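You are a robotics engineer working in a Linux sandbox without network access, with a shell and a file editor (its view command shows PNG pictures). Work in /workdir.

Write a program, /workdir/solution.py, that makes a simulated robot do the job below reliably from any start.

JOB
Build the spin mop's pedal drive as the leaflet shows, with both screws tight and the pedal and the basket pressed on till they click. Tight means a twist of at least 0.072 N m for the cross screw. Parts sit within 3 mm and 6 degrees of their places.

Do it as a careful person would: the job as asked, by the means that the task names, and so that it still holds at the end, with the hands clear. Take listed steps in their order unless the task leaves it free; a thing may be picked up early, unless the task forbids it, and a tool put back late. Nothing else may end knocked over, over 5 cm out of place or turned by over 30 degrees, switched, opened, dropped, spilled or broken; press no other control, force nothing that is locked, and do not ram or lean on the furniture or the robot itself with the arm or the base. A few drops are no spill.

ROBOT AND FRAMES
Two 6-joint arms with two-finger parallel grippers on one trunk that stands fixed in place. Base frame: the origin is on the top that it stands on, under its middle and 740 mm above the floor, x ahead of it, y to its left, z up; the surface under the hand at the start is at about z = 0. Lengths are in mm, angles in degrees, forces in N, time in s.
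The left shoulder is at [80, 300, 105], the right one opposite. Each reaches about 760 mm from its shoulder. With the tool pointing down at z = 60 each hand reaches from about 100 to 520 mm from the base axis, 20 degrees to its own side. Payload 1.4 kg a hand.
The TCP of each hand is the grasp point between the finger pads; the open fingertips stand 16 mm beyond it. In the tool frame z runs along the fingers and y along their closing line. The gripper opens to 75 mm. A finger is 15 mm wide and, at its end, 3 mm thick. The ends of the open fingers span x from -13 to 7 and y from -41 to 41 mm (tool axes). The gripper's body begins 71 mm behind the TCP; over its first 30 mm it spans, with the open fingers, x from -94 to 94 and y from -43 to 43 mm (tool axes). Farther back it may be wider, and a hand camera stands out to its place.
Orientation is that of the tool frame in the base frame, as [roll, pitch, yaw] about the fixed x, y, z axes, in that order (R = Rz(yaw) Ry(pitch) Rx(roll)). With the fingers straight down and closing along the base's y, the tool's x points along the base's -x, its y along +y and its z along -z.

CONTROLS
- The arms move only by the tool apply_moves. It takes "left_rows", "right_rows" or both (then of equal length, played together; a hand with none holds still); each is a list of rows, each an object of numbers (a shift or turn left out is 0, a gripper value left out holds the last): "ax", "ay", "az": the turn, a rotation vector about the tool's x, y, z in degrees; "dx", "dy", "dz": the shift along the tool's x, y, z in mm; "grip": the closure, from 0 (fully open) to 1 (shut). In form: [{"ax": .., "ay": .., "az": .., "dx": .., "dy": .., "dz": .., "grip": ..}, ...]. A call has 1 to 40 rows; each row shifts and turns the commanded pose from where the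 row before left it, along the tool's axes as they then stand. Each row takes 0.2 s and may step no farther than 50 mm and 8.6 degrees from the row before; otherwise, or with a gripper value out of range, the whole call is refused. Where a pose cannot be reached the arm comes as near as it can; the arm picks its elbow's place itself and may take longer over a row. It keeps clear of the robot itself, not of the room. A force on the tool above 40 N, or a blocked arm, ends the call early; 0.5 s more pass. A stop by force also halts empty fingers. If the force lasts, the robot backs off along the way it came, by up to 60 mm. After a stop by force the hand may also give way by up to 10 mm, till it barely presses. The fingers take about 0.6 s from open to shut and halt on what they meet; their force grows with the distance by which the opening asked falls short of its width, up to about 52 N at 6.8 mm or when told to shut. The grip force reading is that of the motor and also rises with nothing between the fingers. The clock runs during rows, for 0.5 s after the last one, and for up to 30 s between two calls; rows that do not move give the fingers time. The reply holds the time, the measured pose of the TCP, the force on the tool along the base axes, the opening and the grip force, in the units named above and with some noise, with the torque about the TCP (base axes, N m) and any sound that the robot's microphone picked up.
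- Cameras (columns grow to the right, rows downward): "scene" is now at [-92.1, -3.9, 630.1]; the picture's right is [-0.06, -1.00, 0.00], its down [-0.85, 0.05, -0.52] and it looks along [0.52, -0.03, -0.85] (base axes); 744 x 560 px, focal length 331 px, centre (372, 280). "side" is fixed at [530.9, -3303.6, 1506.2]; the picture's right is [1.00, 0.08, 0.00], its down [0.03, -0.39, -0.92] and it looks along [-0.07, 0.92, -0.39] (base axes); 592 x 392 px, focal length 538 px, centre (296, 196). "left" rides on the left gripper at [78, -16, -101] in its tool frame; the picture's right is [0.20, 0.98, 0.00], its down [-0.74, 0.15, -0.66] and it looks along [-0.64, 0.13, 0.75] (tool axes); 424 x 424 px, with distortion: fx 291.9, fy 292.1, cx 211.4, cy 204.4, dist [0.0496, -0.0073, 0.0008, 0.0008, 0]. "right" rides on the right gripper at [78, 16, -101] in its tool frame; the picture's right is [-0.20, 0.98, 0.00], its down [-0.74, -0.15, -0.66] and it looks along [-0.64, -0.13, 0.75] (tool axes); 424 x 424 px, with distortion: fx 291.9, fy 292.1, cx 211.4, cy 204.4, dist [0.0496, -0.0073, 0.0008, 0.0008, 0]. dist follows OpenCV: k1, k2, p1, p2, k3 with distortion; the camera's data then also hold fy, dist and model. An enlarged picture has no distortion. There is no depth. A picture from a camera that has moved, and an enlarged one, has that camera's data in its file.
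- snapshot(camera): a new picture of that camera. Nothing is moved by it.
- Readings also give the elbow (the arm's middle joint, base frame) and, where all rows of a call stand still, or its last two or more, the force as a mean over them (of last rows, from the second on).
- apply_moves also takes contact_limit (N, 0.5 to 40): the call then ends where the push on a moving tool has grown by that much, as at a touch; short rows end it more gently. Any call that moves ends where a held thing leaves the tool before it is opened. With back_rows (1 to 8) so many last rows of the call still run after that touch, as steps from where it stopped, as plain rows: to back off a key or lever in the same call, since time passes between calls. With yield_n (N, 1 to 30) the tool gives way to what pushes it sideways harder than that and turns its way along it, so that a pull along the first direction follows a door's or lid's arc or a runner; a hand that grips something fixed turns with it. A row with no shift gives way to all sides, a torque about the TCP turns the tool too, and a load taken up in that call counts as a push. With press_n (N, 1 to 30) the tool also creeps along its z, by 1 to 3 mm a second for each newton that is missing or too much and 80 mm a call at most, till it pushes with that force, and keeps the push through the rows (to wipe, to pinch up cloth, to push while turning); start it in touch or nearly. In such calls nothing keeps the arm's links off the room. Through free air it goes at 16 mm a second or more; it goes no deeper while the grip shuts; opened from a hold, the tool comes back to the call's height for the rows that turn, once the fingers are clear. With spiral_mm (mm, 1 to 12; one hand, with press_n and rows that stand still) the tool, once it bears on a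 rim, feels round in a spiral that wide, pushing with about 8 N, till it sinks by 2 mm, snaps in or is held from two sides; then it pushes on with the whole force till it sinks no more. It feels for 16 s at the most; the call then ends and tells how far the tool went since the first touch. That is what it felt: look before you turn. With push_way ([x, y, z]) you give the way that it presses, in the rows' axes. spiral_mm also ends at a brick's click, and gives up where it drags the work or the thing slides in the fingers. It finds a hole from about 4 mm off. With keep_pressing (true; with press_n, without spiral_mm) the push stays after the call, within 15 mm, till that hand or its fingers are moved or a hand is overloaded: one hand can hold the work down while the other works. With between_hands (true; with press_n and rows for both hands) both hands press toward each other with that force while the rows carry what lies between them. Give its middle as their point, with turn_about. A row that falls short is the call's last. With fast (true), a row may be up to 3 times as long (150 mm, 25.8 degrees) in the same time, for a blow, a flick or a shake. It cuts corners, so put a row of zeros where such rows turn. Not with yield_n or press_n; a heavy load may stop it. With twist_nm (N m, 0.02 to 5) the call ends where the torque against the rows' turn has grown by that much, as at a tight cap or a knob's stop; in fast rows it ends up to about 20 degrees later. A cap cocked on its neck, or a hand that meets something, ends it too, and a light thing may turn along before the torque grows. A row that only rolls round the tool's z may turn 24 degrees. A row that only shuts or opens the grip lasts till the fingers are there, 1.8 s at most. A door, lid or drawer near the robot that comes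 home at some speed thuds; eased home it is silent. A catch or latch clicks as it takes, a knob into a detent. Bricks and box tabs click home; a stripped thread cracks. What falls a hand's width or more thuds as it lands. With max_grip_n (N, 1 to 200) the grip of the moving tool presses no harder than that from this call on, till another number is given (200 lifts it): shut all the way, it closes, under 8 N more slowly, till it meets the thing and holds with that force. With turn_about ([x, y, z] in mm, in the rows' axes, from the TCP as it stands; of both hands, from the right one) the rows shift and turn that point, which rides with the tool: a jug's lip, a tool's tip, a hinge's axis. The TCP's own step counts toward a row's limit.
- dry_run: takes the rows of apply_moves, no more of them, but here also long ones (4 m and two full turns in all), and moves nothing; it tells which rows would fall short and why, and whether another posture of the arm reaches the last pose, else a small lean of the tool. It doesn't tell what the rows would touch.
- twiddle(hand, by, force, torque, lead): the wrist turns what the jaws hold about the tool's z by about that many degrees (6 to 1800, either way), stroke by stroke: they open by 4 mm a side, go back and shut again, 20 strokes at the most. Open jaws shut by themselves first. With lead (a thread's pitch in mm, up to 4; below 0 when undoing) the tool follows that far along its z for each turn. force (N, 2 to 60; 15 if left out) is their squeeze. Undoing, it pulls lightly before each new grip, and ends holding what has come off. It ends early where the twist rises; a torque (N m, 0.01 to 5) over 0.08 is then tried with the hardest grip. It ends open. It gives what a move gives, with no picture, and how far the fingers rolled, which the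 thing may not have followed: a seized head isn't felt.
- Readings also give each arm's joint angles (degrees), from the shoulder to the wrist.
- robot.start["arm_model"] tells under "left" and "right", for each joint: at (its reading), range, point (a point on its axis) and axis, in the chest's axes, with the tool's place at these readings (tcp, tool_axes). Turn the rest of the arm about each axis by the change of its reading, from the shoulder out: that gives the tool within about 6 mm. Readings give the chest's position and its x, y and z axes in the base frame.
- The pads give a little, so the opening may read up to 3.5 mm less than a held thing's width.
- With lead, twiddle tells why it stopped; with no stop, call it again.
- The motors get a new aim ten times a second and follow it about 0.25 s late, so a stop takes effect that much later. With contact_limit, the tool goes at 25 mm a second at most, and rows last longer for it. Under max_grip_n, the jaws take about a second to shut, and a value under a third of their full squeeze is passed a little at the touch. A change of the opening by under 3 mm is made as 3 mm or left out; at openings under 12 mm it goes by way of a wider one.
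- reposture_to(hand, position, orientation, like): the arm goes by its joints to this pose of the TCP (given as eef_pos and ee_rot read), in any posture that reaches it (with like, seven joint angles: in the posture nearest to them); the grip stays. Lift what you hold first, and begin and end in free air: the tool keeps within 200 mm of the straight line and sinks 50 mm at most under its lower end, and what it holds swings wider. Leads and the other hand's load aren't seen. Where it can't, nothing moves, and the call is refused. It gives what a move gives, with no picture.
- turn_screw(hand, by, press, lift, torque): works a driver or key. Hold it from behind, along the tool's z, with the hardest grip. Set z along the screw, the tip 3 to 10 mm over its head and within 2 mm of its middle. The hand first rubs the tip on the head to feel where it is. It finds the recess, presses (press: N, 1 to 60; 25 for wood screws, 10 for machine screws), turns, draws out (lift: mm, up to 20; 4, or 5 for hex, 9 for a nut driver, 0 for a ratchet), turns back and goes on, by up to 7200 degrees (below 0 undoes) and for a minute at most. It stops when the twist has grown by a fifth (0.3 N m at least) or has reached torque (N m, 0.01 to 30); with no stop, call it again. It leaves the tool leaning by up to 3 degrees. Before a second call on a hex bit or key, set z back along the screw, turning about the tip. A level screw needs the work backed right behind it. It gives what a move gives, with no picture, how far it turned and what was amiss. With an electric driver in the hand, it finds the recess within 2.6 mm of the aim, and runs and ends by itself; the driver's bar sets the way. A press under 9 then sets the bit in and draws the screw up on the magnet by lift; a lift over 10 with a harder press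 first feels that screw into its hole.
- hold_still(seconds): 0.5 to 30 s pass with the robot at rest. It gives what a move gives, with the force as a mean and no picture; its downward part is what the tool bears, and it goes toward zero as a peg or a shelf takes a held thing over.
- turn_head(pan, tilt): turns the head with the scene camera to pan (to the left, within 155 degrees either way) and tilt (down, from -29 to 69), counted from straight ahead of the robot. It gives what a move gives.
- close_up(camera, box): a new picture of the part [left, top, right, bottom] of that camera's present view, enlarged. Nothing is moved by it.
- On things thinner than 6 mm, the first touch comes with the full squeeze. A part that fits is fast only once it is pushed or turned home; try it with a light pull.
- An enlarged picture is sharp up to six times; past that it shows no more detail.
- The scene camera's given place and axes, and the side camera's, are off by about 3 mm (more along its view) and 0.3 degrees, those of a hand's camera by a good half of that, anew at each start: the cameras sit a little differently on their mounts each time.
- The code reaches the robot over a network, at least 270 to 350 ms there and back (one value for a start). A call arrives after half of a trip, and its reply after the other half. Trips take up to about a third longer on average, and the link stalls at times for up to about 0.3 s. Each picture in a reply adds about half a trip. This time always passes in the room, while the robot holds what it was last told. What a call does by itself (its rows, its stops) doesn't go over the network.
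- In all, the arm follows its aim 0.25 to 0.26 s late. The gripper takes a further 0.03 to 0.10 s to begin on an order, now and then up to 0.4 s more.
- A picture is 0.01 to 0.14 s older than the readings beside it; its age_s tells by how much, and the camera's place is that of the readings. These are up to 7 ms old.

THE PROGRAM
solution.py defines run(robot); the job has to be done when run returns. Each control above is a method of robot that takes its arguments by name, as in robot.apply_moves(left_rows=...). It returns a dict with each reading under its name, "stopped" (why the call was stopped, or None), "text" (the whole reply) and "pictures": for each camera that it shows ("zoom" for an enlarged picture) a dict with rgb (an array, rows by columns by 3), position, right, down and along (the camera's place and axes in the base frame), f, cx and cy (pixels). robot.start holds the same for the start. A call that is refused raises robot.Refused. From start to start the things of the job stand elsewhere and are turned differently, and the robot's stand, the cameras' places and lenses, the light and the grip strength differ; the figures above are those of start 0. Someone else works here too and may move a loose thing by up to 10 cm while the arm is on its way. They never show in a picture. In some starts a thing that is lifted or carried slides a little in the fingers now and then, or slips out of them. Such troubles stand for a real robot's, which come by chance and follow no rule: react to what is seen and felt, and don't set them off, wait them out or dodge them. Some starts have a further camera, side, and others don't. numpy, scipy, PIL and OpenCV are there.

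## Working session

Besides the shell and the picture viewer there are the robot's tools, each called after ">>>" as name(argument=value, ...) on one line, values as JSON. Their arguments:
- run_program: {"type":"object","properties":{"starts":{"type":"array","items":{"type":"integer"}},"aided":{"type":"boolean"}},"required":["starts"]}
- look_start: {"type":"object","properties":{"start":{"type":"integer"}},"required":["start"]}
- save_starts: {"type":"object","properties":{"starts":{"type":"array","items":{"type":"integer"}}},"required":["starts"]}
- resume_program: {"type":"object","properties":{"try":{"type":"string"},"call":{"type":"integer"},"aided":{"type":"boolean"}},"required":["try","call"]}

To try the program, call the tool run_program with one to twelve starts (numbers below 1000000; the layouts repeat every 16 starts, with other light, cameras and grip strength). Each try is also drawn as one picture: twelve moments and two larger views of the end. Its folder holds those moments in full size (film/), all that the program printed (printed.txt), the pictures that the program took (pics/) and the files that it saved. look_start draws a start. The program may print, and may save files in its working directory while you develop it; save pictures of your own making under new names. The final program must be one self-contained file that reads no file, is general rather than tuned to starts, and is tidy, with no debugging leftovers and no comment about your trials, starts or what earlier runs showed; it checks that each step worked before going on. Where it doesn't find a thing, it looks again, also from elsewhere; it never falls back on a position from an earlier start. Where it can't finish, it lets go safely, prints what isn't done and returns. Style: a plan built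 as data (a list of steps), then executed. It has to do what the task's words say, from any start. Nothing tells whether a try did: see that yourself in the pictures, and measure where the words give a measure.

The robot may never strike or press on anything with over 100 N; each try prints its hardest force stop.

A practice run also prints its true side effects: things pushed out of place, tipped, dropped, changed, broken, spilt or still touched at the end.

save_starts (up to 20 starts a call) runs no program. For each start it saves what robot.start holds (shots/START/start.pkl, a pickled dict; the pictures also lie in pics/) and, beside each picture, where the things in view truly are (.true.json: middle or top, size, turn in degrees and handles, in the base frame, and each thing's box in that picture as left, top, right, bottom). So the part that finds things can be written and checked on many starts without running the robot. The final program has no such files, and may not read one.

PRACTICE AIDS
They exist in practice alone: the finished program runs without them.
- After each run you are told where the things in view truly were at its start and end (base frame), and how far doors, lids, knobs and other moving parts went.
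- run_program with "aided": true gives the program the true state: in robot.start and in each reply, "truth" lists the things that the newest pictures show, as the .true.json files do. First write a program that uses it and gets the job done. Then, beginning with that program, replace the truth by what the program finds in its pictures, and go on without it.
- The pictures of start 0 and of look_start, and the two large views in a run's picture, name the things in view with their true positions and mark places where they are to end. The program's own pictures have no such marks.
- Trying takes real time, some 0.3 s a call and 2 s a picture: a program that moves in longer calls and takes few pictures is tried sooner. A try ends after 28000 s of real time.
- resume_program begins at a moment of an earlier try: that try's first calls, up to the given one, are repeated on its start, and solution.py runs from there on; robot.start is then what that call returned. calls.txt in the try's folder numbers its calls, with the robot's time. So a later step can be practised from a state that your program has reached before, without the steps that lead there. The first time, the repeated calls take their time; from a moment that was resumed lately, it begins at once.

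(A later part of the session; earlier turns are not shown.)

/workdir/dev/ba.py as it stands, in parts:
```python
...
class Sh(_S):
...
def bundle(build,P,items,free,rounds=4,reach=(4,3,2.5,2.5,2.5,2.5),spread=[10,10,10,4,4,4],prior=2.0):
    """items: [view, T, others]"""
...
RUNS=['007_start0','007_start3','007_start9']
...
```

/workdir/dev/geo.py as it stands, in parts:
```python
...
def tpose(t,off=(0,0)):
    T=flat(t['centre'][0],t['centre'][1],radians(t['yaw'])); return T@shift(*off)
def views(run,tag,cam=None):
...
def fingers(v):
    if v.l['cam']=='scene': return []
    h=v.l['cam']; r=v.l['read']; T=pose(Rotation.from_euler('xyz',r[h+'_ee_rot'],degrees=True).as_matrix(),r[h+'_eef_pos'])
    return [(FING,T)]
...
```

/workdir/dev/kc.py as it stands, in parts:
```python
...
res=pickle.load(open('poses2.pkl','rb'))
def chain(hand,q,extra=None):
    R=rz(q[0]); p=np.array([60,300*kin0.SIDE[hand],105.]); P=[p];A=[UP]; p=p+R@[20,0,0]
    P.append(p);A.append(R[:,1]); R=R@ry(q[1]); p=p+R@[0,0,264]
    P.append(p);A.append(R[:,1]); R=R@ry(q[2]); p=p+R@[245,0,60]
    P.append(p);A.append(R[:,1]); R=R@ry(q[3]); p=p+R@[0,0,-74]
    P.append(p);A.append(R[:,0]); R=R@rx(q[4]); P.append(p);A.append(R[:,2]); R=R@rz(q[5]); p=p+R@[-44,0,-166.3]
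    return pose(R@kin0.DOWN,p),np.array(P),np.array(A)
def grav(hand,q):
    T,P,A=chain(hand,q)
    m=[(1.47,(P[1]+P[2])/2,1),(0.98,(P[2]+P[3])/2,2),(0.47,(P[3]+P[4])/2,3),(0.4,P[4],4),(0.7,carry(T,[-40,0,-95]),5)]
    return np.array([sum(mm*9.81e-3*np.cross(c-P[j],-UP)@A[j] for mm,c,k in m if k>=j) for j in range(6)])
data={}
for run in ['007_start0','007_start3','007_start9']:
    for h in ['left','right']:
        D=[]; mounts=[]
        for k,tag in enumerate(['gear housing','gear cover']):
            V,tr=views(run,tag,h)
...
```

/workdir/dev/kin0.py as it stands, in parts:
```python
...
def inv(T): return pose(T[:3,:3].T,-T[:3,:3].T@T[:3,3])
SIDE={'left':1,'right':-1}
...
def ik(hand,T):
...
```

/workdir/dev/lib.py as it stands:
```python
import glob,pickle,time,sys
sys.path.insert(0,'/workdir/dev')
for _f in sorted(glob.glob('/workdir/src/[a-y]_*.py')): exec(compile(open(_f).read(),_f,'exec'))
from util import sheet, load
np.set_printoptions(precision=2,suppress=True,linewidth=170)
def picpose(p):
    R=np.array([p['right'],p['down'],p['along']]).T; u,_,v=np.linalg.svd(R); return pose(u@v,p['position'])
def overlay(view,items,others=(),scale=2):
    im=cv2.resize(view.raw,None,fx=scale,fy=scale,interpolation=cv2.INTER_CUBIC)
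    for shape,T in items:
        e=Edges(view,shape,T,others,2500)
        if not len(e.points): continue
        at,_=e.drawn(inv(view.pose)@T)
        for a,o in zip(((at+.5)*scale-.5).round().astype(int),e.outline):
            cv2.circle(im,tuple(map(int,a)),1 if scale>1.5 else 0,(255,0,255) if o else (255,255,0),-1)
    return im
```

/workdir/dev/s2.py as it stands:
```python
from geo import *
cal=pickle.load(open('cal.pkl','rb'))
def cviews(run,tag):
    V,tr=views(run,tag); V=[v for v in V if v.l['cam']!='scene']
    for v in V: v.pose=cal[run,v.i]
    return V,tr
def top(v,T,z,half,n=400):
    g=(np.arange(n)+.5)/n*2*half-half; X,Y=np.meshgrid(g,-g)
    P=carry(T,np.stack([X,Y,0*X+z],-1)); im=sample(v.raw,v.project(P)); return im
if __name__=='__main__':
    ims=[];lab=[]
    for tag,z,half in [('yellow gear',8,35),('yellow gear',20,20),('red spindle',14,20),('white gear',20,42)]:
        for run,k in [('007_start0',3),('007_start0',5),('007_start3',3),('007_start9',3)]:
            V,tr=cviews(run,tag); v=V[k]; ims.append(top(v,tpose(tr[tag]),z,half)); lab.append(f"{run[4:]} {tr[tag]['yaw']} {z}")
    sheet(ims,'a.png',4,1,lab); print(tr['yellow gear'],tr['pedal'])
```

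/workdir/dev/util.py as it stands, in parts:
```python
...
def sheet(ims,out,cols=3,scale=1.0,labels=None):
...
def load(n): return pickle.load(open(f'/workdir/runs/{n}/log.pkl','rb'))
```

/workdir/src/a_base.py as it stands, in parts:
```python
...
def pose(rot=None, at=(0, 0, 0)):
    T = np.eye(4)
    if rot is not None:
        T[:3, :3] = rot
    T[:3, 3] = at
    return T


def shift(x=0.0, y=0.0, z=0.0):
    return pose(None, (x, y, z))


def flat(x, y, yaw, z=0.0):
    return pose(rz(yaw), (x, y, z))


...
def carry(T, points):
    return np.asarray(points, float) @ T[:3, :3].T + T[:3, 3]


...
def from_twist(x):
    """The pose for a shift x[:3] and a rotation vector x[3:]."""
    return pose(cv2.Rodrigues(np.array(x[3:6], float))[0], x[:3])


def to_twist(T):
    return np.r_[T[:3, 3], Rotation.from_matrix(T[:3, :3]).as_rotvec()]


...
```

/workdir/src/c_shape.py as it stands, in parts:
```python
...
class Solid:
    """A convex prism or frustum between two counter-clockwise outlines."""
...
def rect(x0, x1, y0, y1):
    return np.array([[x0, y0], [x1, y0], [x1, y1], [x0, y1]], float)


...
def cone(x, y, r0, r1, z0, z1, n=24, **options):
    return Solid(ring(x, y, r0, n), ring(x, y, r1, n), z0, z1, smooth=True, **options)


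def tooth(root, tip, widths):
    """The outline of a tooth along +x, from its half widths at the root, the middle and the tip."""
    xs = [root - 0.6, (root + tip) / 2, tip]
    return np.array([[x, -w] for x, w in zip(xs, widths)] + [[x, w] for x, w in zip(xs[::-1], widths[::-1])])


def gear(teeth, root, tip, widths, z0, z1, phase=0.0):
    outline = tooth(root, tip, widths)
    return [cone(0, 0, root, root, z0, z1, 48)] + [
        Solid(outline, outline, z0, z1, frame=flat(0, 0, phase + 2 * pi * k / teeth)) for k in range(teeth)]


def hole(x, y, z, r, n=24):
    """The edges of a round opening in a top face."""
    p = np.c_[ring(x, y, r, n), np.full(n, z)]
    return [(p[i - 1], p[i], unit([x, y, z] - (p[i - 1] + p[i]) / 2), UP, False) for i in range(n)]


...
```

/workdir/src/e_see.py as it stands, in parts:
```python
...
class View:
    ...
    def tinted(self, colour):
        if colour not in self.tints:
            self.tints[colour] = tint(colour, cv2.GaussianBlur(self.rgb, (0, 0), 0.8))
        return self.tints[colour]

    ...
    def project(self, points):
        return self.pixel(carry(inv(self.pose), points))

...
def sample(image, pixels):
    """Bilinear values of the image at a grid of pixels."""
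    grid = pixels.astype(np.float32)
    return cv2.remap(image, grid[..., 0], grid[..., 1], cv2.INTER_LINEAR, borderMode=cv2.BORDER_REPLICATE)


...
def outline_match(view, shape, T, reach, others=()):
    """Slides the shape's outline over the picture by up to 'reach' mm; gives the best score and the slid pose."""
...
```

View /workdir/pics/a.png

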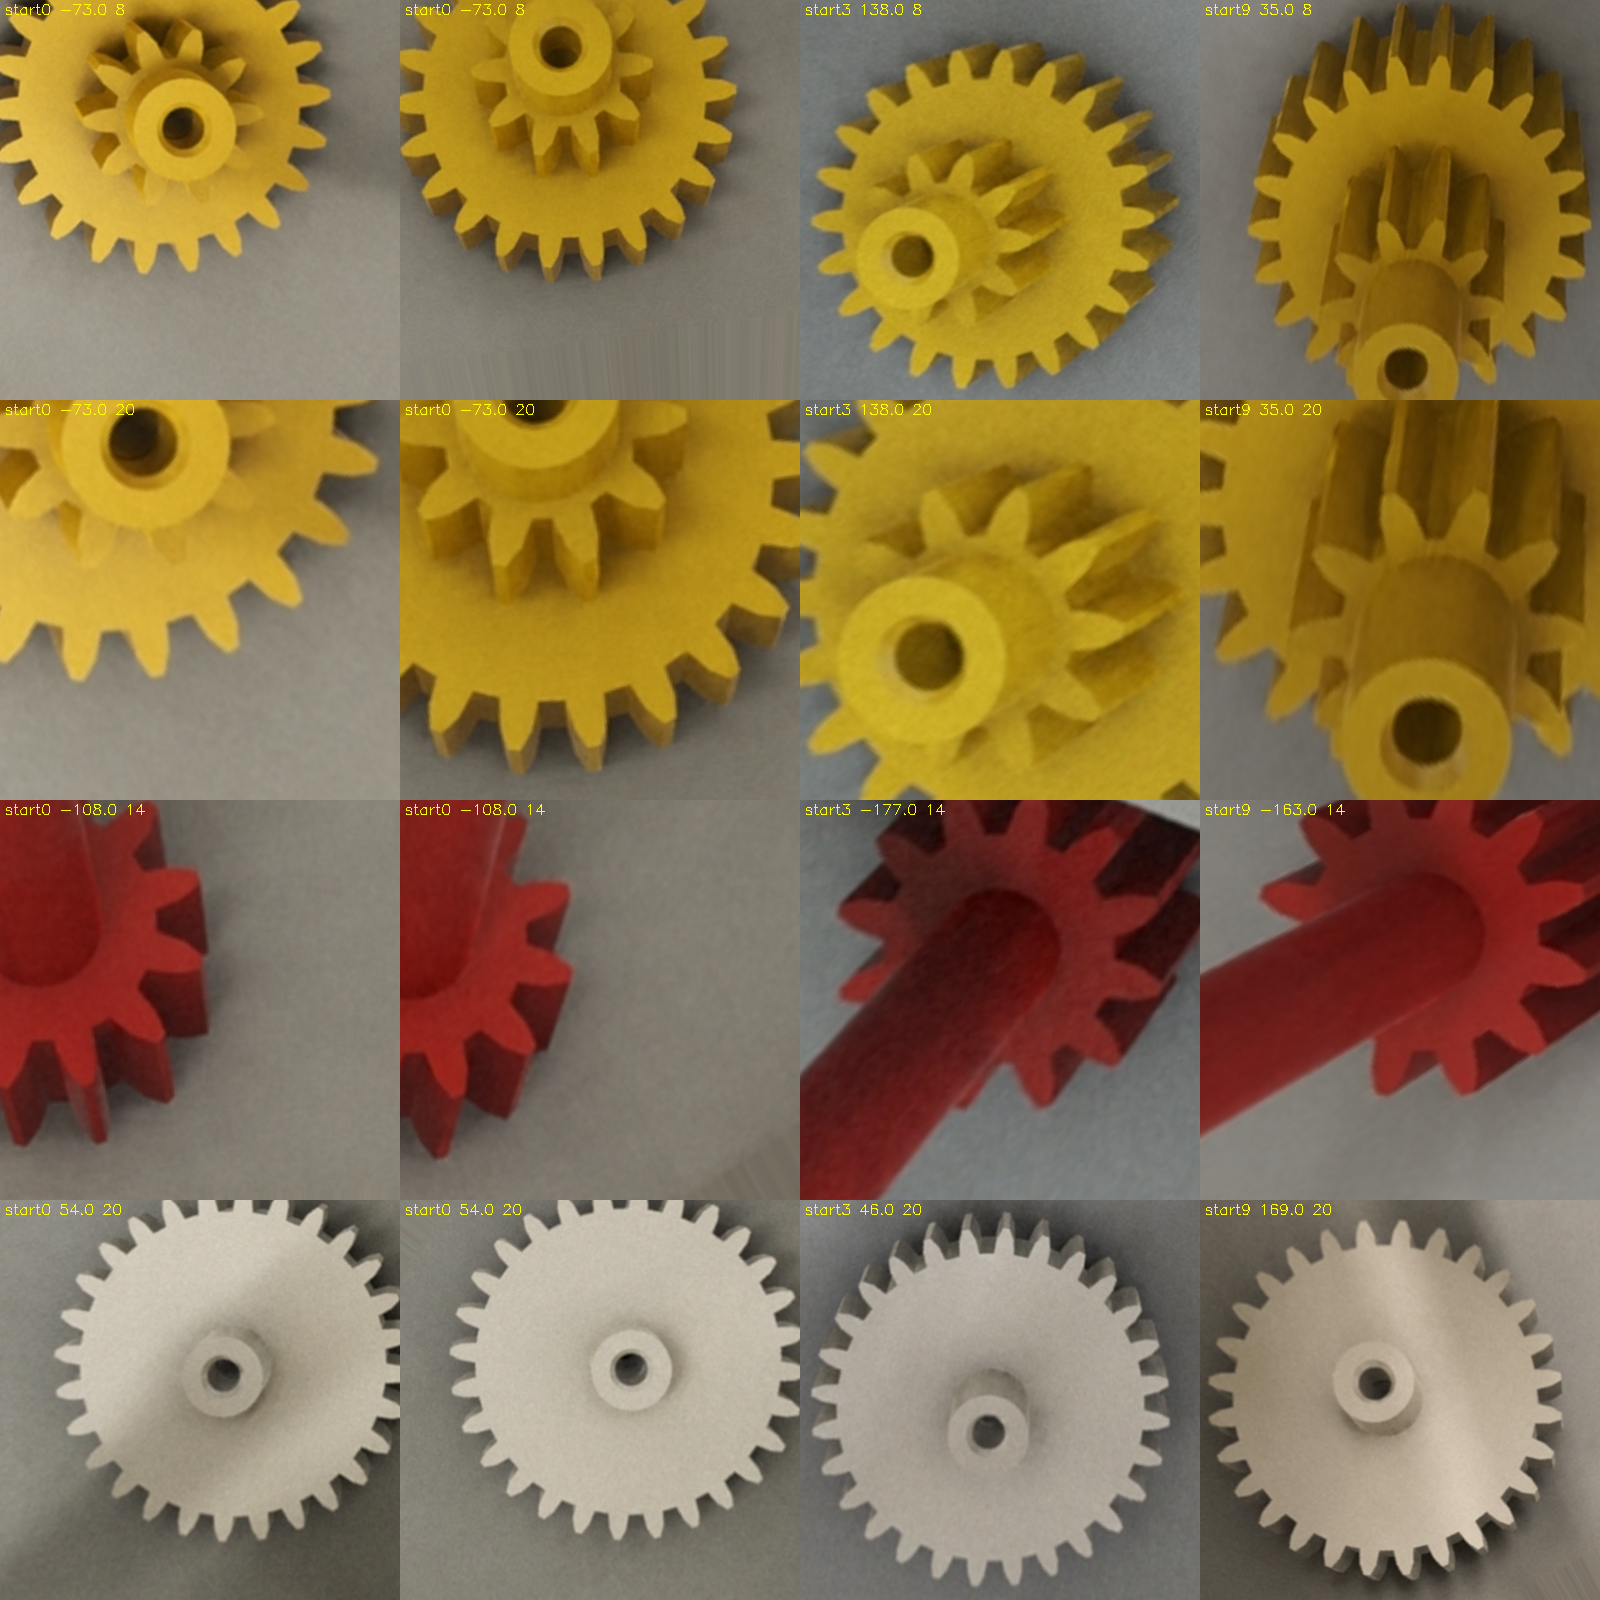

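```bash
cd /workdir/dev; cat > parts.py <<'E'
from ba import *
from s2 import cviews, top
import geo
def G(P,k,n,z0,z1,ph=0): return gear(n,P[k+'r'],P[k+'t'],[P[k+'w0'],P[k+'w1'],P[k+'w2']],z0,z1,ph)
def yellow(P):
    s=G(P,'a',23,0,P['z1'])+G(P,'b',10,P['z1'],P['z2'],P['ph']/12)+[cone(0,0,P['hr'],P['hr'],P['z2'],P['z3'],32)]
    return Sh(s,'yellow',1.0,hole(0,0,P['z3'],P['hole']))
yellow.P=dict(ar=24.6,at=30,aw0=1.7,aw1=1.5,aw2=.6,br=9,bt=14.4,bw0=1.7,bw1=1.5,bw2=.5,z1=9,z2=19,z3=29,hr=7.5,hole=4.2,ph=0)
def white(P):
    s=G(P,'a',29,P['z1'],P['z2'])+[cone(0,0,P['hr'],P['hr'],P['z2'],P['z3'],32)]
    return Sh(s,'white',1.0,hole(0,0,P['z3'],P['hole']))
white.P=dict(ar=31.8,at=37.2,aw0=1.7,aw1=1.5,aw2=.6,z1=11,z2=19,z3=29,hr=7.5,hole=4.2)
def spindle(P):
    a,b=P['sq'],P['sq2']; F=flat(0,0,P['ph']/5)
    s=G(P,'a',12,0,P['z1'])+[cone(0,0,P['r'],P['r'],P['z1'],P['z2']-P['c'],32),cone(0,0,P['r'],P['r2'],P['z2']-P['c'],P['z2'],32),box(-a,a,-a,a,P['z2'],P['z3'],frame=F),Solid(rect(-a,a,-a,a),rect(-b,b,-b,b),P['z3'],P['z4'],frame=F)]
    return Sh(s,'red',1.0)
spindle.P=dict(ar=11.4,at=16.8,aw0=1.7,aw1=1.5,aw2=.6,z1=9,r=6,r2=5,c=1,z2=50,sq=4,sq2=3,z3=62,z4=64,ph=0)
def bar(P):
    s=[box(P['x0'],P['x1'],P['y0'],P['y1'],0,P['h']),box(P['x1'],P['x2'],P['y0'],P['ys'],0,P['h2'])]
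    o=tooth(P['x1'],P['tip'],[P['w0'],P['w1'],P['w2']])
    s+=[Solid(o,o,0,P['h3'],frame=shift(0,P['t0']+k*P['dt']/5)) for k in range(6)]
    a,b=P['sq'],P['sq2']; F=shift(P['px'],P['py'])
    s+=[box(-a,a,-a,a,P['h'],P['z3'],frame=F),Solid(rect(-a,a,-a,a),rect(-b,b,-b,b),P['z3'],P['z4'],frame=F)]
    return Sh(s,'black',1.2)
bar.P=dict(x0=-8.5,x1=3,x2=8.5,y0=-57,y1=57,ys=0,h=9,h2=7,h3=9,tip=8.5,w0=2,w1=1.4,w2=.6,t0=10,dt=37.7,sq=4,sq2=3,px=-2.7,py=-40,z3=17,z4=19)
def pedal(P):
    L,W,c=P['L'],P['W'],P['c']
    def o(L,W,c): return np.array([[L-c,-W],[L,-W+c],[L,W-c],[L-c,W],[-L+c,W],[-L,W-c],[-L,-W+c],[-L+c,-W]])
    s=[Solid(o(L,W,c),o(L,W,c),P['z0'],P['z1']),Solid(o(L,W,c),o(L-P['e'],W-P['e'],c*.7),P['z1'],P['z2'])]
    s+=[box(-P['rl'],P['rl'],k*P['dy']-P['rw'],k*P['dy']+P['rw'],P['z2'],P['z3']) for k in (-1.5,-.5,.5,1.5)]
    return Sh(s,'blue',1.0)
pedal.P=dict(L=25,W=16,c=1.5,z0=1,z1=13,z2=15,e=1.5,rl=20,dy=6,rw=1.2,z3=16)
def start(v,S,T0,yaws,o):
    c=sorted([outline_match(v,S,T0@flat(0,0,radians(a)),30,o) for a in yaws],key=lambda x:-x[0])
    best=None
    for k in range(min(4,len(c))):
        f=fit([v],S,c[k][1],[6,6,3,2,2,6],3,o); f=fit([v],S,f.pose,[3,3,3,1,1,2],1.5,o)
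        if best is None or f.agreement>best.agreement: best=f
    return best
if __name__=='__main__':
  ims=[];lab=[]
  for tag,b,yaws in [('yellow gear',yellow,[0,4,-4,8]),('white gear',white,[0,3,-3,6]),('red spindle',spindle,[0,8,-8,15]),('toothed bar',bar,[0,180]),('pedal',pedal,[0,90])]:
    S=b(b.P)
    for run in RUNS:
        V,tr=cviews(run,tag); T0=tpose(tr[tag])
        for v in V[1::2]:
            f=start(v,S,T0,yaws,fingers(v)); x=to_twist(inv(T0)@f.pose)
            print(tag,run[4:],v.l['cam'],round(f.agreement,2),(f.pose-T0)[:3,3],degrees(x[3:]))
        ims.append(overlay(v,[(S,f.pose)],[],1)); lab.append(run[4:])
  sheet(ims,'a.png',5,.9,lab)
E
python3 parts.py
```

```text
yellow gear start0 right 0.52 [5.96 8.12 5.29] [-0.01 -2.62  2.9 ]
yellow gear start0 right 0.56 [15.46 13.8   4.08] [-5.66 -5.53  0.87]
yellow gear start0 right 0.56 [13.34 10.43  2.58] [7.71 0.49 6.63]
yellow gear start3 right 0.5 [0.11 5.03 9.47] [ 2.48 -0.83 -3.49]
yellow gear start3 right 0.57 [-1.02  3.93  8.46] [-0.93 -1.61  5.48]
yellow gear start3 right 0.54 [-0.25  7.02  9.47] [-2.06 -2.05  4.63]
yellow gear start9 right 0.55 [ 1.5  -6.94  7.65] [-2.72 -0.28 -1.45]
yellow gear start9 right 0.52 [-0.2   4.68  6.95] [0.22 2.   0.83]
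yellow gear start9 right 0.47 [ 3.34 -3.99  8.99] [-0.44 -0.45  2.68]
white gear start0 left 0.48 [-4.16 12.07  7.82] [8.52 6.06 1.11]
white gear start0 left 0.58 [-1.25  9.12  2.44] [-9.47  5.83  5.16]
white gear start0 left 0.58 [-5.29 10.97  9.48] [ 0.71 -5.4  -4.36]
white gear start3 left 0.55 [-3.09 -2.29  5.19] [-6.16  3.38  3.32]
white gear start3 left 0.46 [-2.55  0.2   5.55] [-3.92 -1.43  5.61]
white gear start3 left 0.6 [-3.1  -1.85  6.91] [-6.15  9.86  2.6 ]
white gear start9 left 0.53 [0.89 4.52 5.32] [-0.51  1.73  0.67]
white gear start9 left 0.47 [3.8  2.89 9.05] [-2.07  0.74  7.58]
white gear start9 left 0.58 [ 0.26 -1.18  5.71] [10.19 -4.66 -3.51]
red spindle start0 right 0.77 [12.86 15.23  3.  ] [ 3.98 -2.14 17.11]
red spindle start0 right 0.69 [13.36 12.88  3.61] [ 2.22  0.28 16.85]
red spindle start0 right 0.69 [13.36 15.1   2.91] [  2.35  -0.74 -13.23]
red spindle start3 right 0.85 [1.95 4.38 2.89] [  2.74   2.06 -14.45]
red spindle start3 right 0.73 [ 2.13 -2.79  2.62] [-1.75  2.12 15.97]
red spindle start3 right 0.69 [2.29 0.25 5.58] [-0.15  1.42 16.  ]
red spindle start9 right 0.75 [-0.13 -4.6   5.35] [ 0.67  2.61 15.15]
red spindle start9 right 0.85 [ 0.81 -5.94  3.78] [ -1.75   2.91 -14.6 ]
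red spindle start9 right 0.83 [ 1.51 -4.5   4.79] [ -1.49   2.13 -14.51]
toothed bar start0 left 0.36 [-0.1   0.1   0.99] [ -0.61   3.6  179.55]
toothed bar start0 left 0.48 [-2.76 -1.62 -1.79] [ 5.46 -0.27  0.91]
toothed bar start0 left 0.92 [-2.78  0.7   3.37] [1.29 0.16 2.42]
toothed bar start3 left 0.68 [-4.13  7.16  6.53] [ 3.03  6.48 -2.89]
toothed bar start3 left 0.63 [-3.14  1.41  6.94] [  6.    -3.74 179.58]
toothed bar start3 left 0.76 [-1.63 -0.75  5.76] [ 2.48 -0.61  0.86]
toothed bar start9 left 0.78 [ 0.03 -3.65  1.86] [-3.63  1.68 -1.  ]
toothed bar start9 left 0.83 [ 0.58 -3.94  2.99] [-3.07 -1.89 -0.64]
toothed bar start9 left 0.74 [-1.09 -4.71  2.88] [1.49 2.37 0.21]
pedal start0 right 0.46 [23.74  8.22 -7.8 ] [ 6.4  -3.5   5.53]
pedal start0 right 0.48 [22.97 10.47 -5.16] [-2.44 -7.53  2.86]
pedal start0 right 0.34 [ 8.66 -0.33  8.55] [-3.2  -0.98 91.9 ]
pedal start3 right 0.76 [ 5.32 -4.5  -2.99] [0.42 3.25 0.95]
pedal start3 right 0.76 [ 2.86 -3.46 -1.39] [ 0.63 -1.12  0.76]
pedal start3 right 0.95 [ 0.6  -4.88 -1.97] [-1.1  -3.81  1.07]
```

View /workdir/pics/a.png

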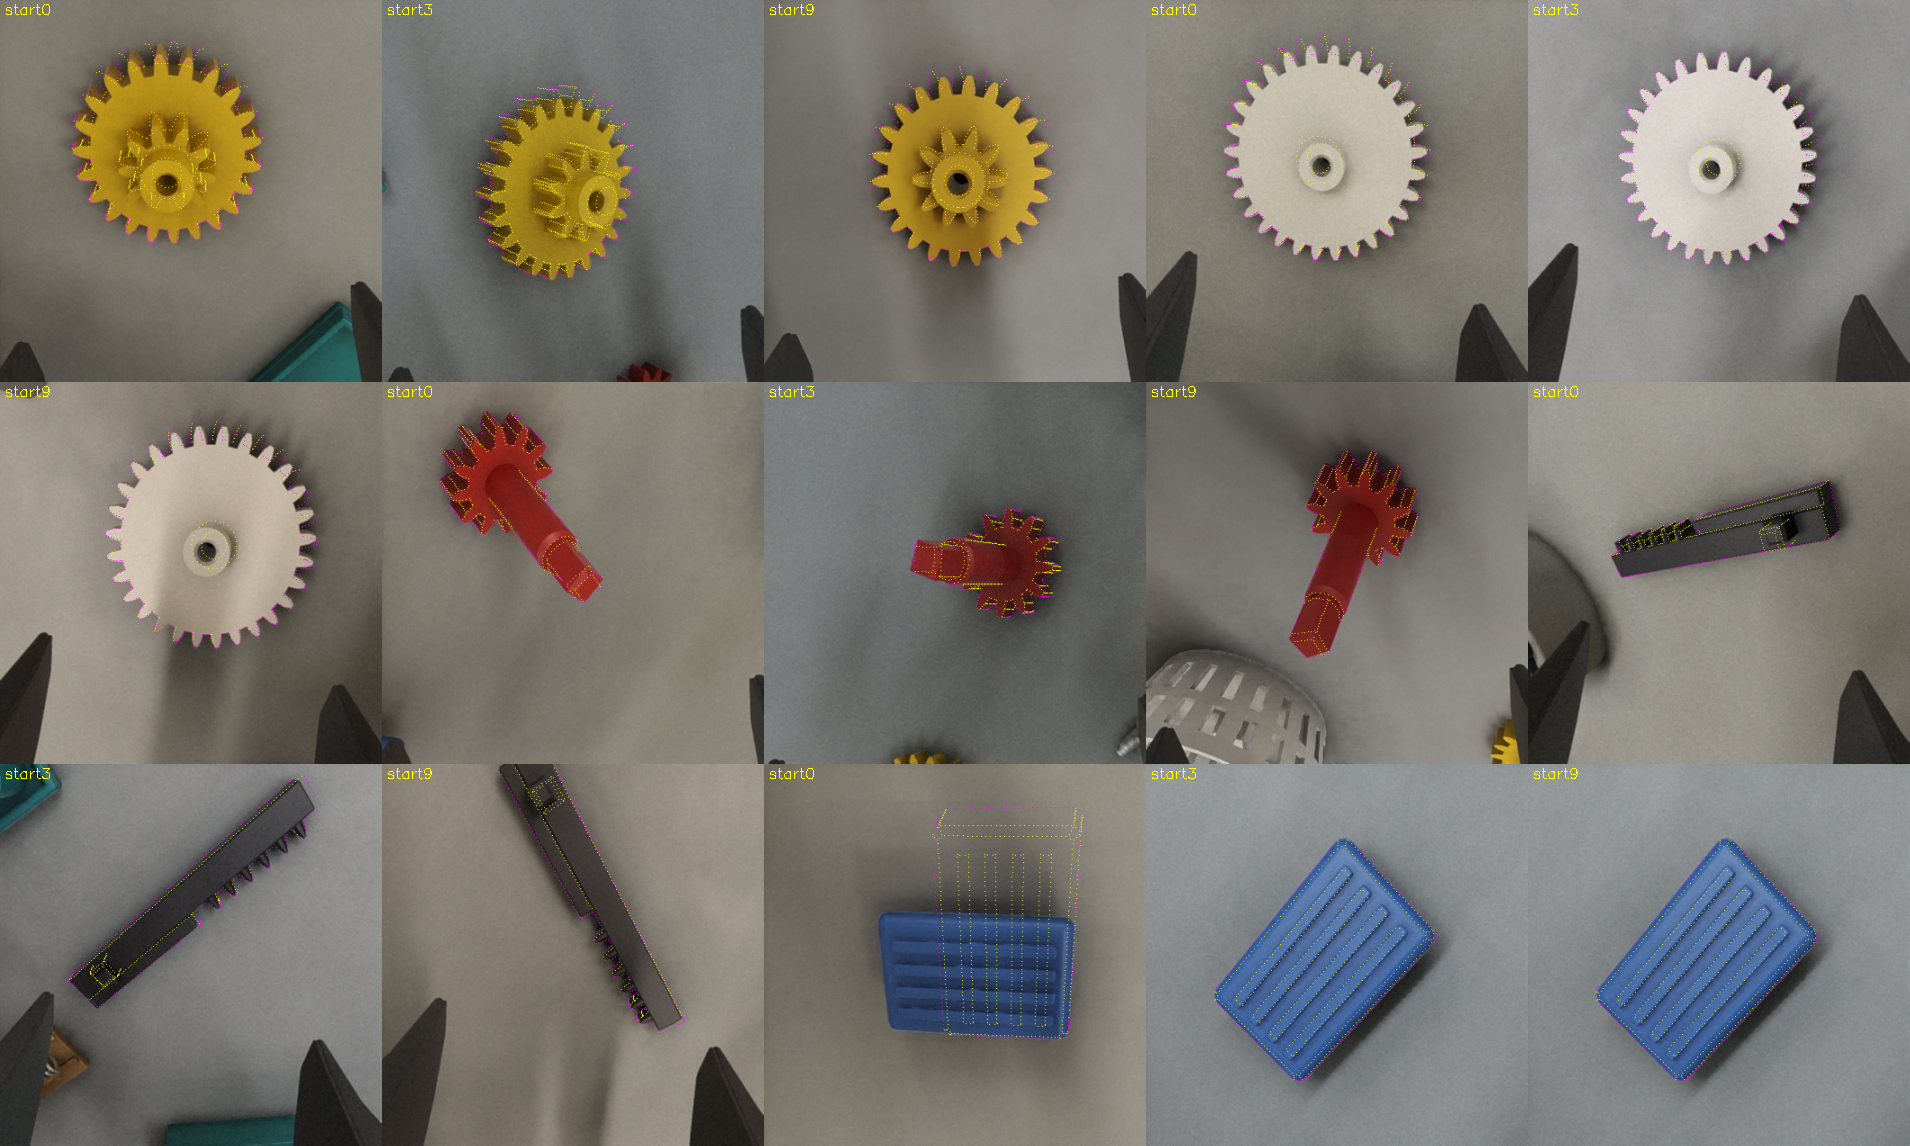

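```bash
cd /workdir/dev; cat > parts2.py <<'E'
from parts import *
import sys
yellow.P.update(z1=7,z2=17,z3=26,hr=7.5)
white.P.update(z1=11,z2=17,z3=26)
spindle.P.update(ph=5*radians(15),z1=9,z2=48,z3=60,z4=62)
bar.P.update(py=-42)
ims=[];lab=[];res={}
for tag,b,yaws,fix in [('yellow gear',yellow,[0,4,-4,8],['at']),('white gear',white,[0,3,-3,6],['at','z2']),('red spindle',spindle,[0,8,-8,15],['at']),('toothed bar',bar,[0],['y0','y1','x0']),('pedal',pedal,[0],['L','z3'])]:
    P=b.P
    for rep in range(3):
        S=b(P); items=[]
        for run in RUNS:
            V,tr=cviews(run,tag); T0=tpose(tr[tag])
            for v in V[1::2]:
                o=fingers(v); f=start(v,S,T0,yaws,o); items.append([v,f.pose,o]); v.T0=T0
        P=bundle(b,P,items,[k for k in P if k not in fix],4,reach=(8,6,4,3) if rep<2 else (3,3,2.5,2.5)) 
    S=b(P); res[tag]=P
    for k,(v,T,o) in enumerate(items):
        f=fit([v],S,T,[3,3,3,2,2,2],1,o); x=to_twist(inv(v.T0)@f.pose); res[v.run,v.i]=inv(v.pose)@f.pose
        print('   ',v.run[4:],v.l['cam'],round(f.agreement,2),(f.pose-v.T0)[:3,3],degrees(x[3:]))
        if k%3==0: ims.append(overlay(v,[(S,f.pose)],[],1)); lab.append(v.run[4:])
sheet(ims,'a.png',5,.9,lab); pickle.dump(res,open('parts.pkl','wb'))
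E
time python3 parts2.py | awk '/^views/{l=$0;n++; if(n%3==0)print l; next}{print}'
```

```text
views 9 agree 0.55 ar=25.06 aw0=2.08 aw1=1.69 aw2=0.66 br=9.63 bt=14.56 bw0=2.40 bw1=1.63 bw2=0.72 z1=9.88 z2=19.54 z3=27.32 hr=7.85 hole=4.20 ph=-0.45
    start0 right 0.56 [10.91 10.53  2.46] [0.98 1.73 0.22]
    start0 right 0.68 [14.27 11.48 -1.9 ] [ -9.   -10.28   1.04]
    start0 right 0.62 [14.   10.7  -0.07] [6.87 0.07 6.5 ]
    start3 right 0.44 [-0.18  5.45  8.39] [ 1.02 -2.56 -3.65]
    start3 right 0.56 [1.33 1.91 1.19] [2.67 2.96 6.92]
    start3 right 0.47 [2.52 2.28 3.66] [0.29 2.32 0.72]
    start9 right 0.55 [ 1.78 -6.08  5.55] [-2.94  0.76 -1.4 ]
    start9 right 0.59 [3.6  1.47 3.02] [-1.37  0.57  4.17]
    start9 right 0.51 [ 3.08 -4.09  6.87] [-2.45  3.06  2.47]
views 0 agree nan ar=32.22(±2.0) aw0=2.13(±2.0) aw1=1.73(±2.0) aw2=0.71(±2.0) z1=17.04(±2.0) z3=27.14(±2.0) hr=6.19(±2.0) hole=5.35(±2.0)
    start0 left 0.07 [-10.95  14.5  -22.01] [-1.1  -5.65 -4.78]
    start0 left 0.08 [26.65  2.97 -0.74] [ 0.88 -1.73  2.62]
    start0 left 0.08 [-20.89 -10.91  -4.52] [ 7.52 -6.42  6.42]
    start3 left 0.08 [20.88 -3.18  5.68] [1.35 6.58 1.18]
    start3 left 0.09 [-22.78 -14.88  -8.13] [-0.01 -1.77  0.88]
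    start3 left 0.11 [ 0.89 30.96 -6.47] [ 8.31 -5.38  7.82]
    start9 left 0.09 [ -7.84  12.3  -12.64] [-0.35 -6.86  4.11]
    start9 left 0.05 [ -7.42 -12.61  14.87] [-1.98  0.78 -2.49]
    start9 left 0.09 [-20.44 -18.17   6.44] [ 6.86 -9.7  -2.59]
views 9 agree 0.94 ar=11.81 aw0=2.04 aw1=1.79 aw2=0.65 z1=9.66 r=6.18 r2=5.14(±2.0) c=-0.76(±1.4) z2=46.44(±1.4) sq=4.10 sq2=2.74 z3=60.86 z4=62.30 ph=1.31
    start0 right 0.95 [12.93 15.17  2.27] [ -0.19  -0.57 -12.89]
    start0 right 0.94 [13.52 12.85  2.42] [ -0.28  -0.22 -13.2 ]
    start0 right 0.94 [13.64 14.95  1.45] [ -0.48  -0.39 -13.29]
    start3 right 0.97 [2.09 4.23 1.87] [  0.36  -0.38 -14.4 ]
    start3 right 0.81 [ 2.29 -2.62  1.39] [  0.49  -0.16 -13.96]
    start3 right 0.92 [2.45 0.29 4.15] [  0.3   -0.16 -13.98]
    start9 right 0.97 [ 0.16 -4.53  4.1 ] [  0.5   -0.28 -14.88]
    start9 right 0.96 [ 0.79 -5.98  3.03] [  0.46  -0.09 -14.62]
    start9 right 0.98 [ 1.56 -4.41  3.72] [  0.45  -0.16 -14.58]
views 9 agree 0.87 x1=2.61 x2=8.31 ys=-0.48 h=9.47 h2=9.51 h3=8.82 tip=8.13 w0=1.88 w1=1.90 w2=0.51 t0=10.29 dt=39.23 sq=3.97 sq2=3.71 px=-0.30 py=-42.20 z3=16.16(±0.7) z4=17.91
    start0 left 0.98 [-1.72  2.19  5.28] [ 0.08 -0.19  2.53]
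    start0 left 0.52 [-2.71 -0.36  0.83] [ 3.48 -6.86  0.27]
    start0 left 1.0 [-2.26  2.23  4.88] [0.41 0.45 2.62]
    start3 left 0.89 [0.41 0.13 0.81] [-0.13  0.4   0.79]
    start3 left 0.65 [2.84 0.4  0.21] [ 3.21 -3.19 -1.01]
    start3 left 0.97 [-0.36  0.13  0.6 ] [ 0.41 -0.62  0.5 ]
    start9 left 0.96 [ 0.59 -3.39 -0.74] [ 0.18  1.38 -0.05]
    start9 left 0.99 [ 1.23 -3.65 -0.16] [ 0.51 -1.16  0.04]
    start9 left 0.86 [-0.39 -4.98  1.71] [-1.22  0.36  0.17]
views 4 agree 0.76 W=14.91 c=2.97 z0=0.37(±2.0) z1=-11.07(±1.2) z2=12.44 e=-2.38(±0.2) rl=23.25(±0.1) dy=6.56 rw=1.23
    start0 right 0.18 [ 23.3    2.82 -12.74] [-1.19 -7.89  0.95]
    start0 right 0.45 [ 5.96 16.77 10.29] [-0.32 -0.1   1.85]
    start0 right 0.28 [10.76 12.14 21.77] [4.22 2.33 2.75]
    start3 right 0.74 [  5.41 -10.63 -18.92] [0.22 0.05 0.85]
    start3 right 0.85 [  1.58  -8.83 -18.83] [-0.35  0.34  0.62]
    start3 right 0.99 [ -1.86  -7.05 -16.5 ] [-0.84  0.33  0.57]
numpy/_core/fromnumeric.py:3860: RuntimeWarning: Mean of empty slice.
  return _methods._mean(a, axis=axis, dtype=dtype,
numpy/_core/_methods.py:144: RuntimeWarning: invalid value encountered in scalar divide
  ret = ret.dtype.type(ret / rcount)

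real	1m24.076s
user	1m25.486s
sys	0m0.635s
```

View /workdir/pics/a.png

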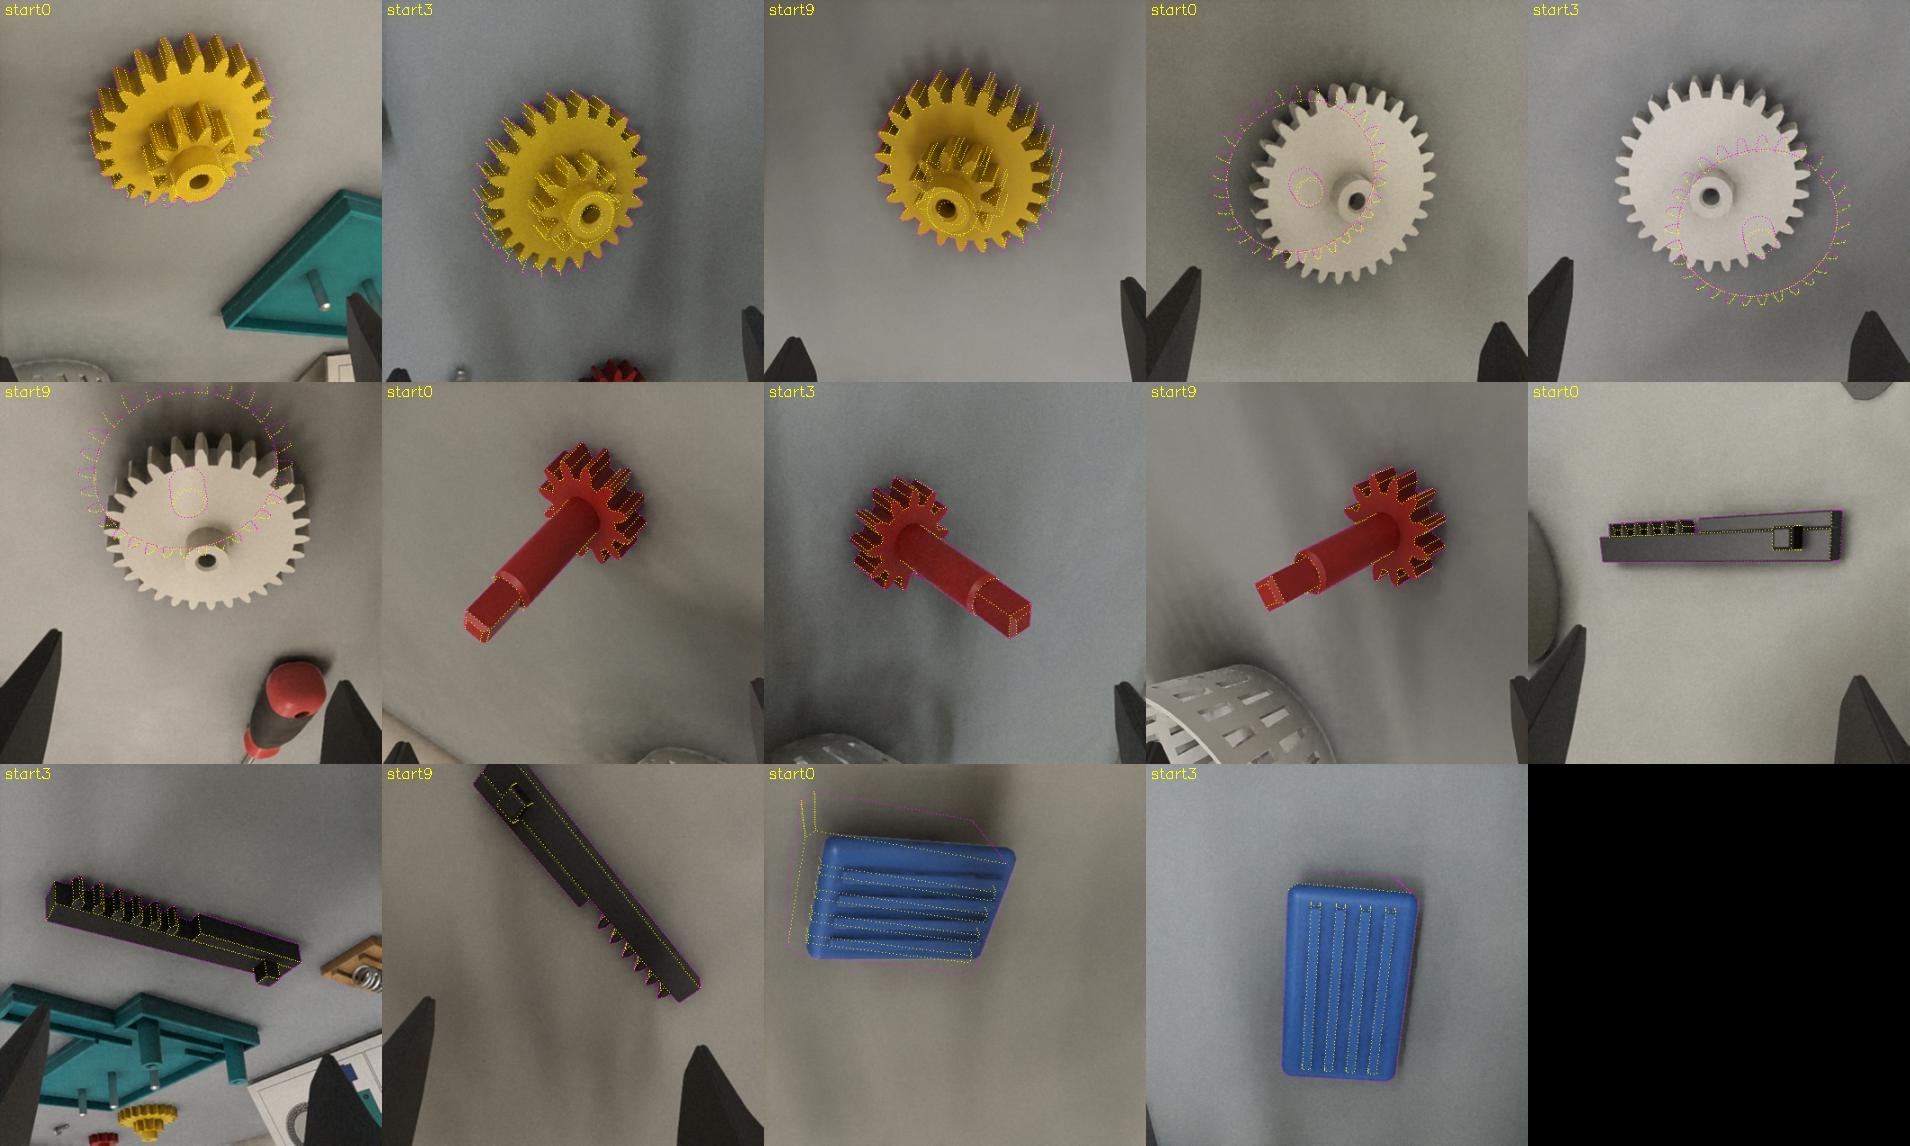

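```bash
cd /workdir/dev; cat > s3.py <<'E'
from parts import *
for tag,col,z,r in [('yellow gear','yellow',9.5,28),('white gear','white',19,35)]:
    for run in RUNS:
        V,tr=cviews(run,tag); T0=tpose(tr[tag])
        for v in V[1::2]:
            g=(np.arange(400)+.5)/400*140-70; X,Y=np.meshgrid(g,g)
            m=sample(v.tinted(col),v.project(carry(T0,np.stack([X,Y,0*X+z],-1))))
            k=cv2.blur((m>.5).astype(np.float32),(1,1)); c=np.array([(X*k).sum(),(Y*k).sum()])/k.sum()
            a=np.arange(720)*pi/360; best=(0,)
            for dx in np.arange(-6,6.1,1):
              for dy in np.arange(-6,6.1,1):
                P=np.stack([c[0]+dx+r*cos(a),c[1]+dy+r*sin(a),0*a+z],-1)[None]
                s=sample(v.rgb.mean(2),v.project(carry(T0,P)))[0]; F=np.abs(np.fft.rfft(s))[15:40]
                best=max(best,(F.max()/360,F.argmax()+15))
            print(tag,run[4:],round(float(best[0]),2),best[1],end=' | ')
        print()
E
python3 s3.py; cat > kc2.py <<'E'
from kc import *
res.update({k:v for k,v in pickle.load(open('parts.pkl','rb')).items() if isinstance(k,tuple)})
TAGS=['gear housing','gear cover','red spindle','toothed bar']
D={}
for run in RUNS if 0 else ['007_start0','007_start3','007_start9']:
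    D[run]=[]
    for k,tag in enumerate(TAGS):
        V,tr=views(run,tag)
        for v in V:
            h=v.l['cam']
            if h=='scene' or (run,v.i) not in res: continue
            M=data[run,h][0]; q=kin0.ik(h,v.pose@inv(M)); T0=tpose(tr[tag],(0,29) if k==0 else (0,0))
            if k==2: T0=T0@flat(0,0,radians(-15))
            D[run].append((k,h,M,q,grav(h,q),q-v.l['cmd'][h],res[run,v.i],T0))
def model(mode,show=False):
  for run in D:
    n=42
    def resid(x,full=False):
        out=[]
        for k,h,M,q,g,lag,loc,T0 in D[run]:
            a=['left','right'].index(h); y=x[12+a*n:12+(a+1)*n]
            dq=y[:6]+y[6:12]*g*('sag' in mode)+y[18:24]*q*('gain' in mode)+y[24:30]*np.tanh(degrees(lag)/.15)
            B=shift(60,300*kin0.SIDE[h],0); B=B@from_twist(np.r_[y[30:33],radians(y[33:35]),0]*('base' in mode))@inv(B)
            C=B@chain(h,q+radians(dq))[0]@M@from_twist(np.r_[y[12:15],radians(y[15:18])])
            O=T0@flat(x[3*k],x[3*k+1],radians(x[3*k+2]))
            e=to_twist(inv(O)@C@loc); out.append(np.r_[O[:3,:3]@e[:3]/.5,degrees(e[3:])/.15]*(1 if k<2 else .4))
        out=np.array(out)
        if full: return out*[.5,.5,.5,.15,.15,.15]
        out=out.ravel(); out=out/(1+out**2/4)**.25
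        return np.r_[out,x/np.r_[[PR,PR,PR]*4,([3]*6+[1,.3,.3,1,1,1]+[2,2,2,.2,.2,.2]+[2]*6+[.2]*6+[5,5,5,1,1,1]+[1]*6)*2]]
    s=least_squares(resid,np.zeros(12+2*n)); r=resid(s.x,True)
    print(mode,run,'cost',round(s.cost),'res',1.48*np.median(np.abs(r),0),'obj',s.x[:12])
    for a in range(2):
        y=s.x[12+a*n:12+(a+1)*n]; print('    off',y[:6],*(['sag',y[6:12]] if 'sag' in mode else []),*(['gain',y[18:24]] if 'gain' in mode else []),*(['base',y[30:35]] if 'base' in mode else []))
for PR,m in [(.3,''),(30,''),(.3,'gain'),(.3,'base')]: model(m)
E
python3 kc2.py | tail -36
```

```text
yellow gear start0 0.2 22 | yellow gear start0 0.29 22 | yellow gear start0 0.21 22 | 
yellow gear start3 0.2 22 | yellow gear start3 0.19 22 | yellow gear start3 0.17 22 | 
yellow gear start9 0.18 22 | yellow gear start9 0.15 21 | yellow gear start9 0.22 22 | 
white gear start0 0.42 28 | white gear start0 0.47 28 | white gear start0 0.47 28 | 
white gear start3 0.43 28 | white gear start3 0.06 24 | white gear start3 0.06 23 | 
white gear start9 0.36 28 | white gear start9 0.13 27 | white gear start9 0.4 28 | 
 007_start0 cost 616 res [1.21 2.36 1.59 0.25 0.24 0.19] obj [ 0.47  0.87  0.5   2.49  0.37  0.87 -0.07 -0.3   0.27  0.06  0.28  0.18]
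    off [ 0.16  1.13 -1.06  1.82  0.98 -1.69]
    off [ 0.9  -2.72  5.05 -6.47  0.13 -2.5 ]
 007_start3 cost 251 res [0.46 0.58 0.77 0.14 0.2  0.12] obj [ 0.93  1.21  0.43  0.46  1.65  0.51  0.13 -0.04  0.43 -0.18  0.06  0.07]
    off [ 0.63  0.77 -0.37  1.09 -0.34  2.09]
    off [ 0.7  -0.9   1.64 -2.25 -0.18  3.06]
 007_start9 cost 225 res [0.51 0.54 0.74 0.19 0.2  0.11] obj [-1.22  0.09  0.   -0.31 -0.06 -0.06  0.08  0.15  0.27 -0.2  -0.13  0.05]
    off [ 0.38 -0.63  1.96 -1.98 -0.63  4.98]
    off [ 0.56 -0.6   1.23 -1.81 -0.84  0.59]
 007_start0 cost 204 res [0.34 0.4  0.48 0.19 0.26 0.11] obj [-19.07   6.47   2.39  20.17   2.53   3.06 -22.51   4.8    2.32   3.06  -1.33   2.79]
    off [ 2.47  0.44 -0.03  1.58  1.14 -1.91]
    off [ 2.02  0.35 -0.31 -4.37  0.42 -1.76]
 007_start3 cost 170 res [0.35 0.43 0.71 0.2  0.17 0.11] obj [-2.25  5.14  0.87  4.12  4.4   1.03 -5.37 -2.49  1.09  1.92 -1.85  0.66]
    off [ 1.28  0.63 -0.24  1.16 -0.35  1.94]
    off [ 0.64  0.11 -0.01 -1.65 -0.08  3.53]
 007_start9 cost 156 res [0.34 0.42 0.52 0.22 0.13 0.11] obj [-5.81  3.49 -0.36 -3.33 -3.29 -0.32  0.58  7.84  0.01 -0.46 -3.99 -0.2 ]
    off [ 0.51  0.15  0.37 -1.3  -0.68  4.58]
    off [-0.26 -0.25  0.61 -1.56 -0.79  1.01]
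gain 007_start0 cost 338 res [0.54 0.47 0.59 0.21 0.25 0.29] obj [-0.02  1.06  0.8   0.29  0.49  0.02 -0.18 -0.14  0.08  0.17  0.16  0.25]
    off [-0.58  1.66 -0.93  1.45  1.06 -1.72] gain [-1.26 -0.46  0.19  0.4  -0.01  0.14]
    off [ 0.4  -3.38  5.12 -6.79  0.34 -2.25] gain [ 1.    0.74 -1.47 -1.04 -0.26 -0.14]
gain 007_start3 cost 200 res [0.41 0.39 0.86 0.21 0.21 0.16] obj [ 0.34  0.76  0.5   0.06  0.9   0.33  0.1  -0.01  0.38 -0.16  0.04  0.07]
    off [ 0.41  0.89 -0.22  0.49 -0.32  2.05] gain [-0.37 -0.99 -1.09 -1.15 -0.05  0.04]
    off [ 0.63 -1.24  1.42 -1.96 -0.16  3.05] gain [ 0.3   1.31  0.39  0.06  0.06 -0.03]
gain 007_start9 cost 170 res [0.49 0.5  0.48 0.19 0.23 0.12] obj [-0.51 -0.16 -0.01 -0.37 -0.34 -0.17  0.13 -0.01  0.32 -0.09 -0.22  0.18]
    off [ 0.69 -0.89  1.74 -1.89 -0.68  4.82] gain [ 0.39  0.14 -0.62 -0.87 -0.12 -0.15]
    off [ 0.73 -0.87  1.3  -1.9  -0.87  0.48] gain [-0.1   0.39 -0.22 -0.4  -0.32 -0.01]
base 007_start0 cost 175 res [0.43 0.45 0.37 0.19 0.12 0.1 ] obj [ 0.26  0.65 -0.13  0.28  0.14  0.46  0.04 -0.22 -0.08  0.18  0.    0.01]
    off [-0.21  0.9   0.23  1.65  1.33 -1.85] base [ 8.61 -3.43 -2.52 -0.27 -0.85]
    off [-0.    0.4  -0.46 -4.23  0.77 -2.45] base [-17.57  -4.79  -0.55  -0.62  -0.43]
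base 007_start3 cost 132 res [0.32 0.43 0.26 0.14 0.11 0.09] obj [ 0.42  0.14 -0.05  0.43  0.28  0.14  0.07  0.05  0.25 -0.06  0.   -0.13]
    off [ 0.02  0.4  -0.72  2.04 -0.57  2.37] base [ 5.9   3.46 -6.1   0.28 -0.4 ]
    off [ 0.2   0.82  0.09 -1.82  0.22  3.  ] base [-5.02 -0.2   0.45 -0.08 -0.8 ]
base 007_start9 cost 145 res [0.26 0.49 0.52 0.15 0.15 0.09] obj [-0.33  0.3  -0.09  0.52  0.16 -0.06  0.04  0.21  0.26  0.04  0.03  0.05]
    off [ 0.29 -0.04 -0.44 -0.45 -0.94  5.09] base [-3.    5.01 -4.26  0.39 -0.18]
    off [ 0.49 -0.03  0.64 -1.53 -0.57  0.5 ] base [-1.13 -1.5  -0.64 -0.15 -0.43]
```

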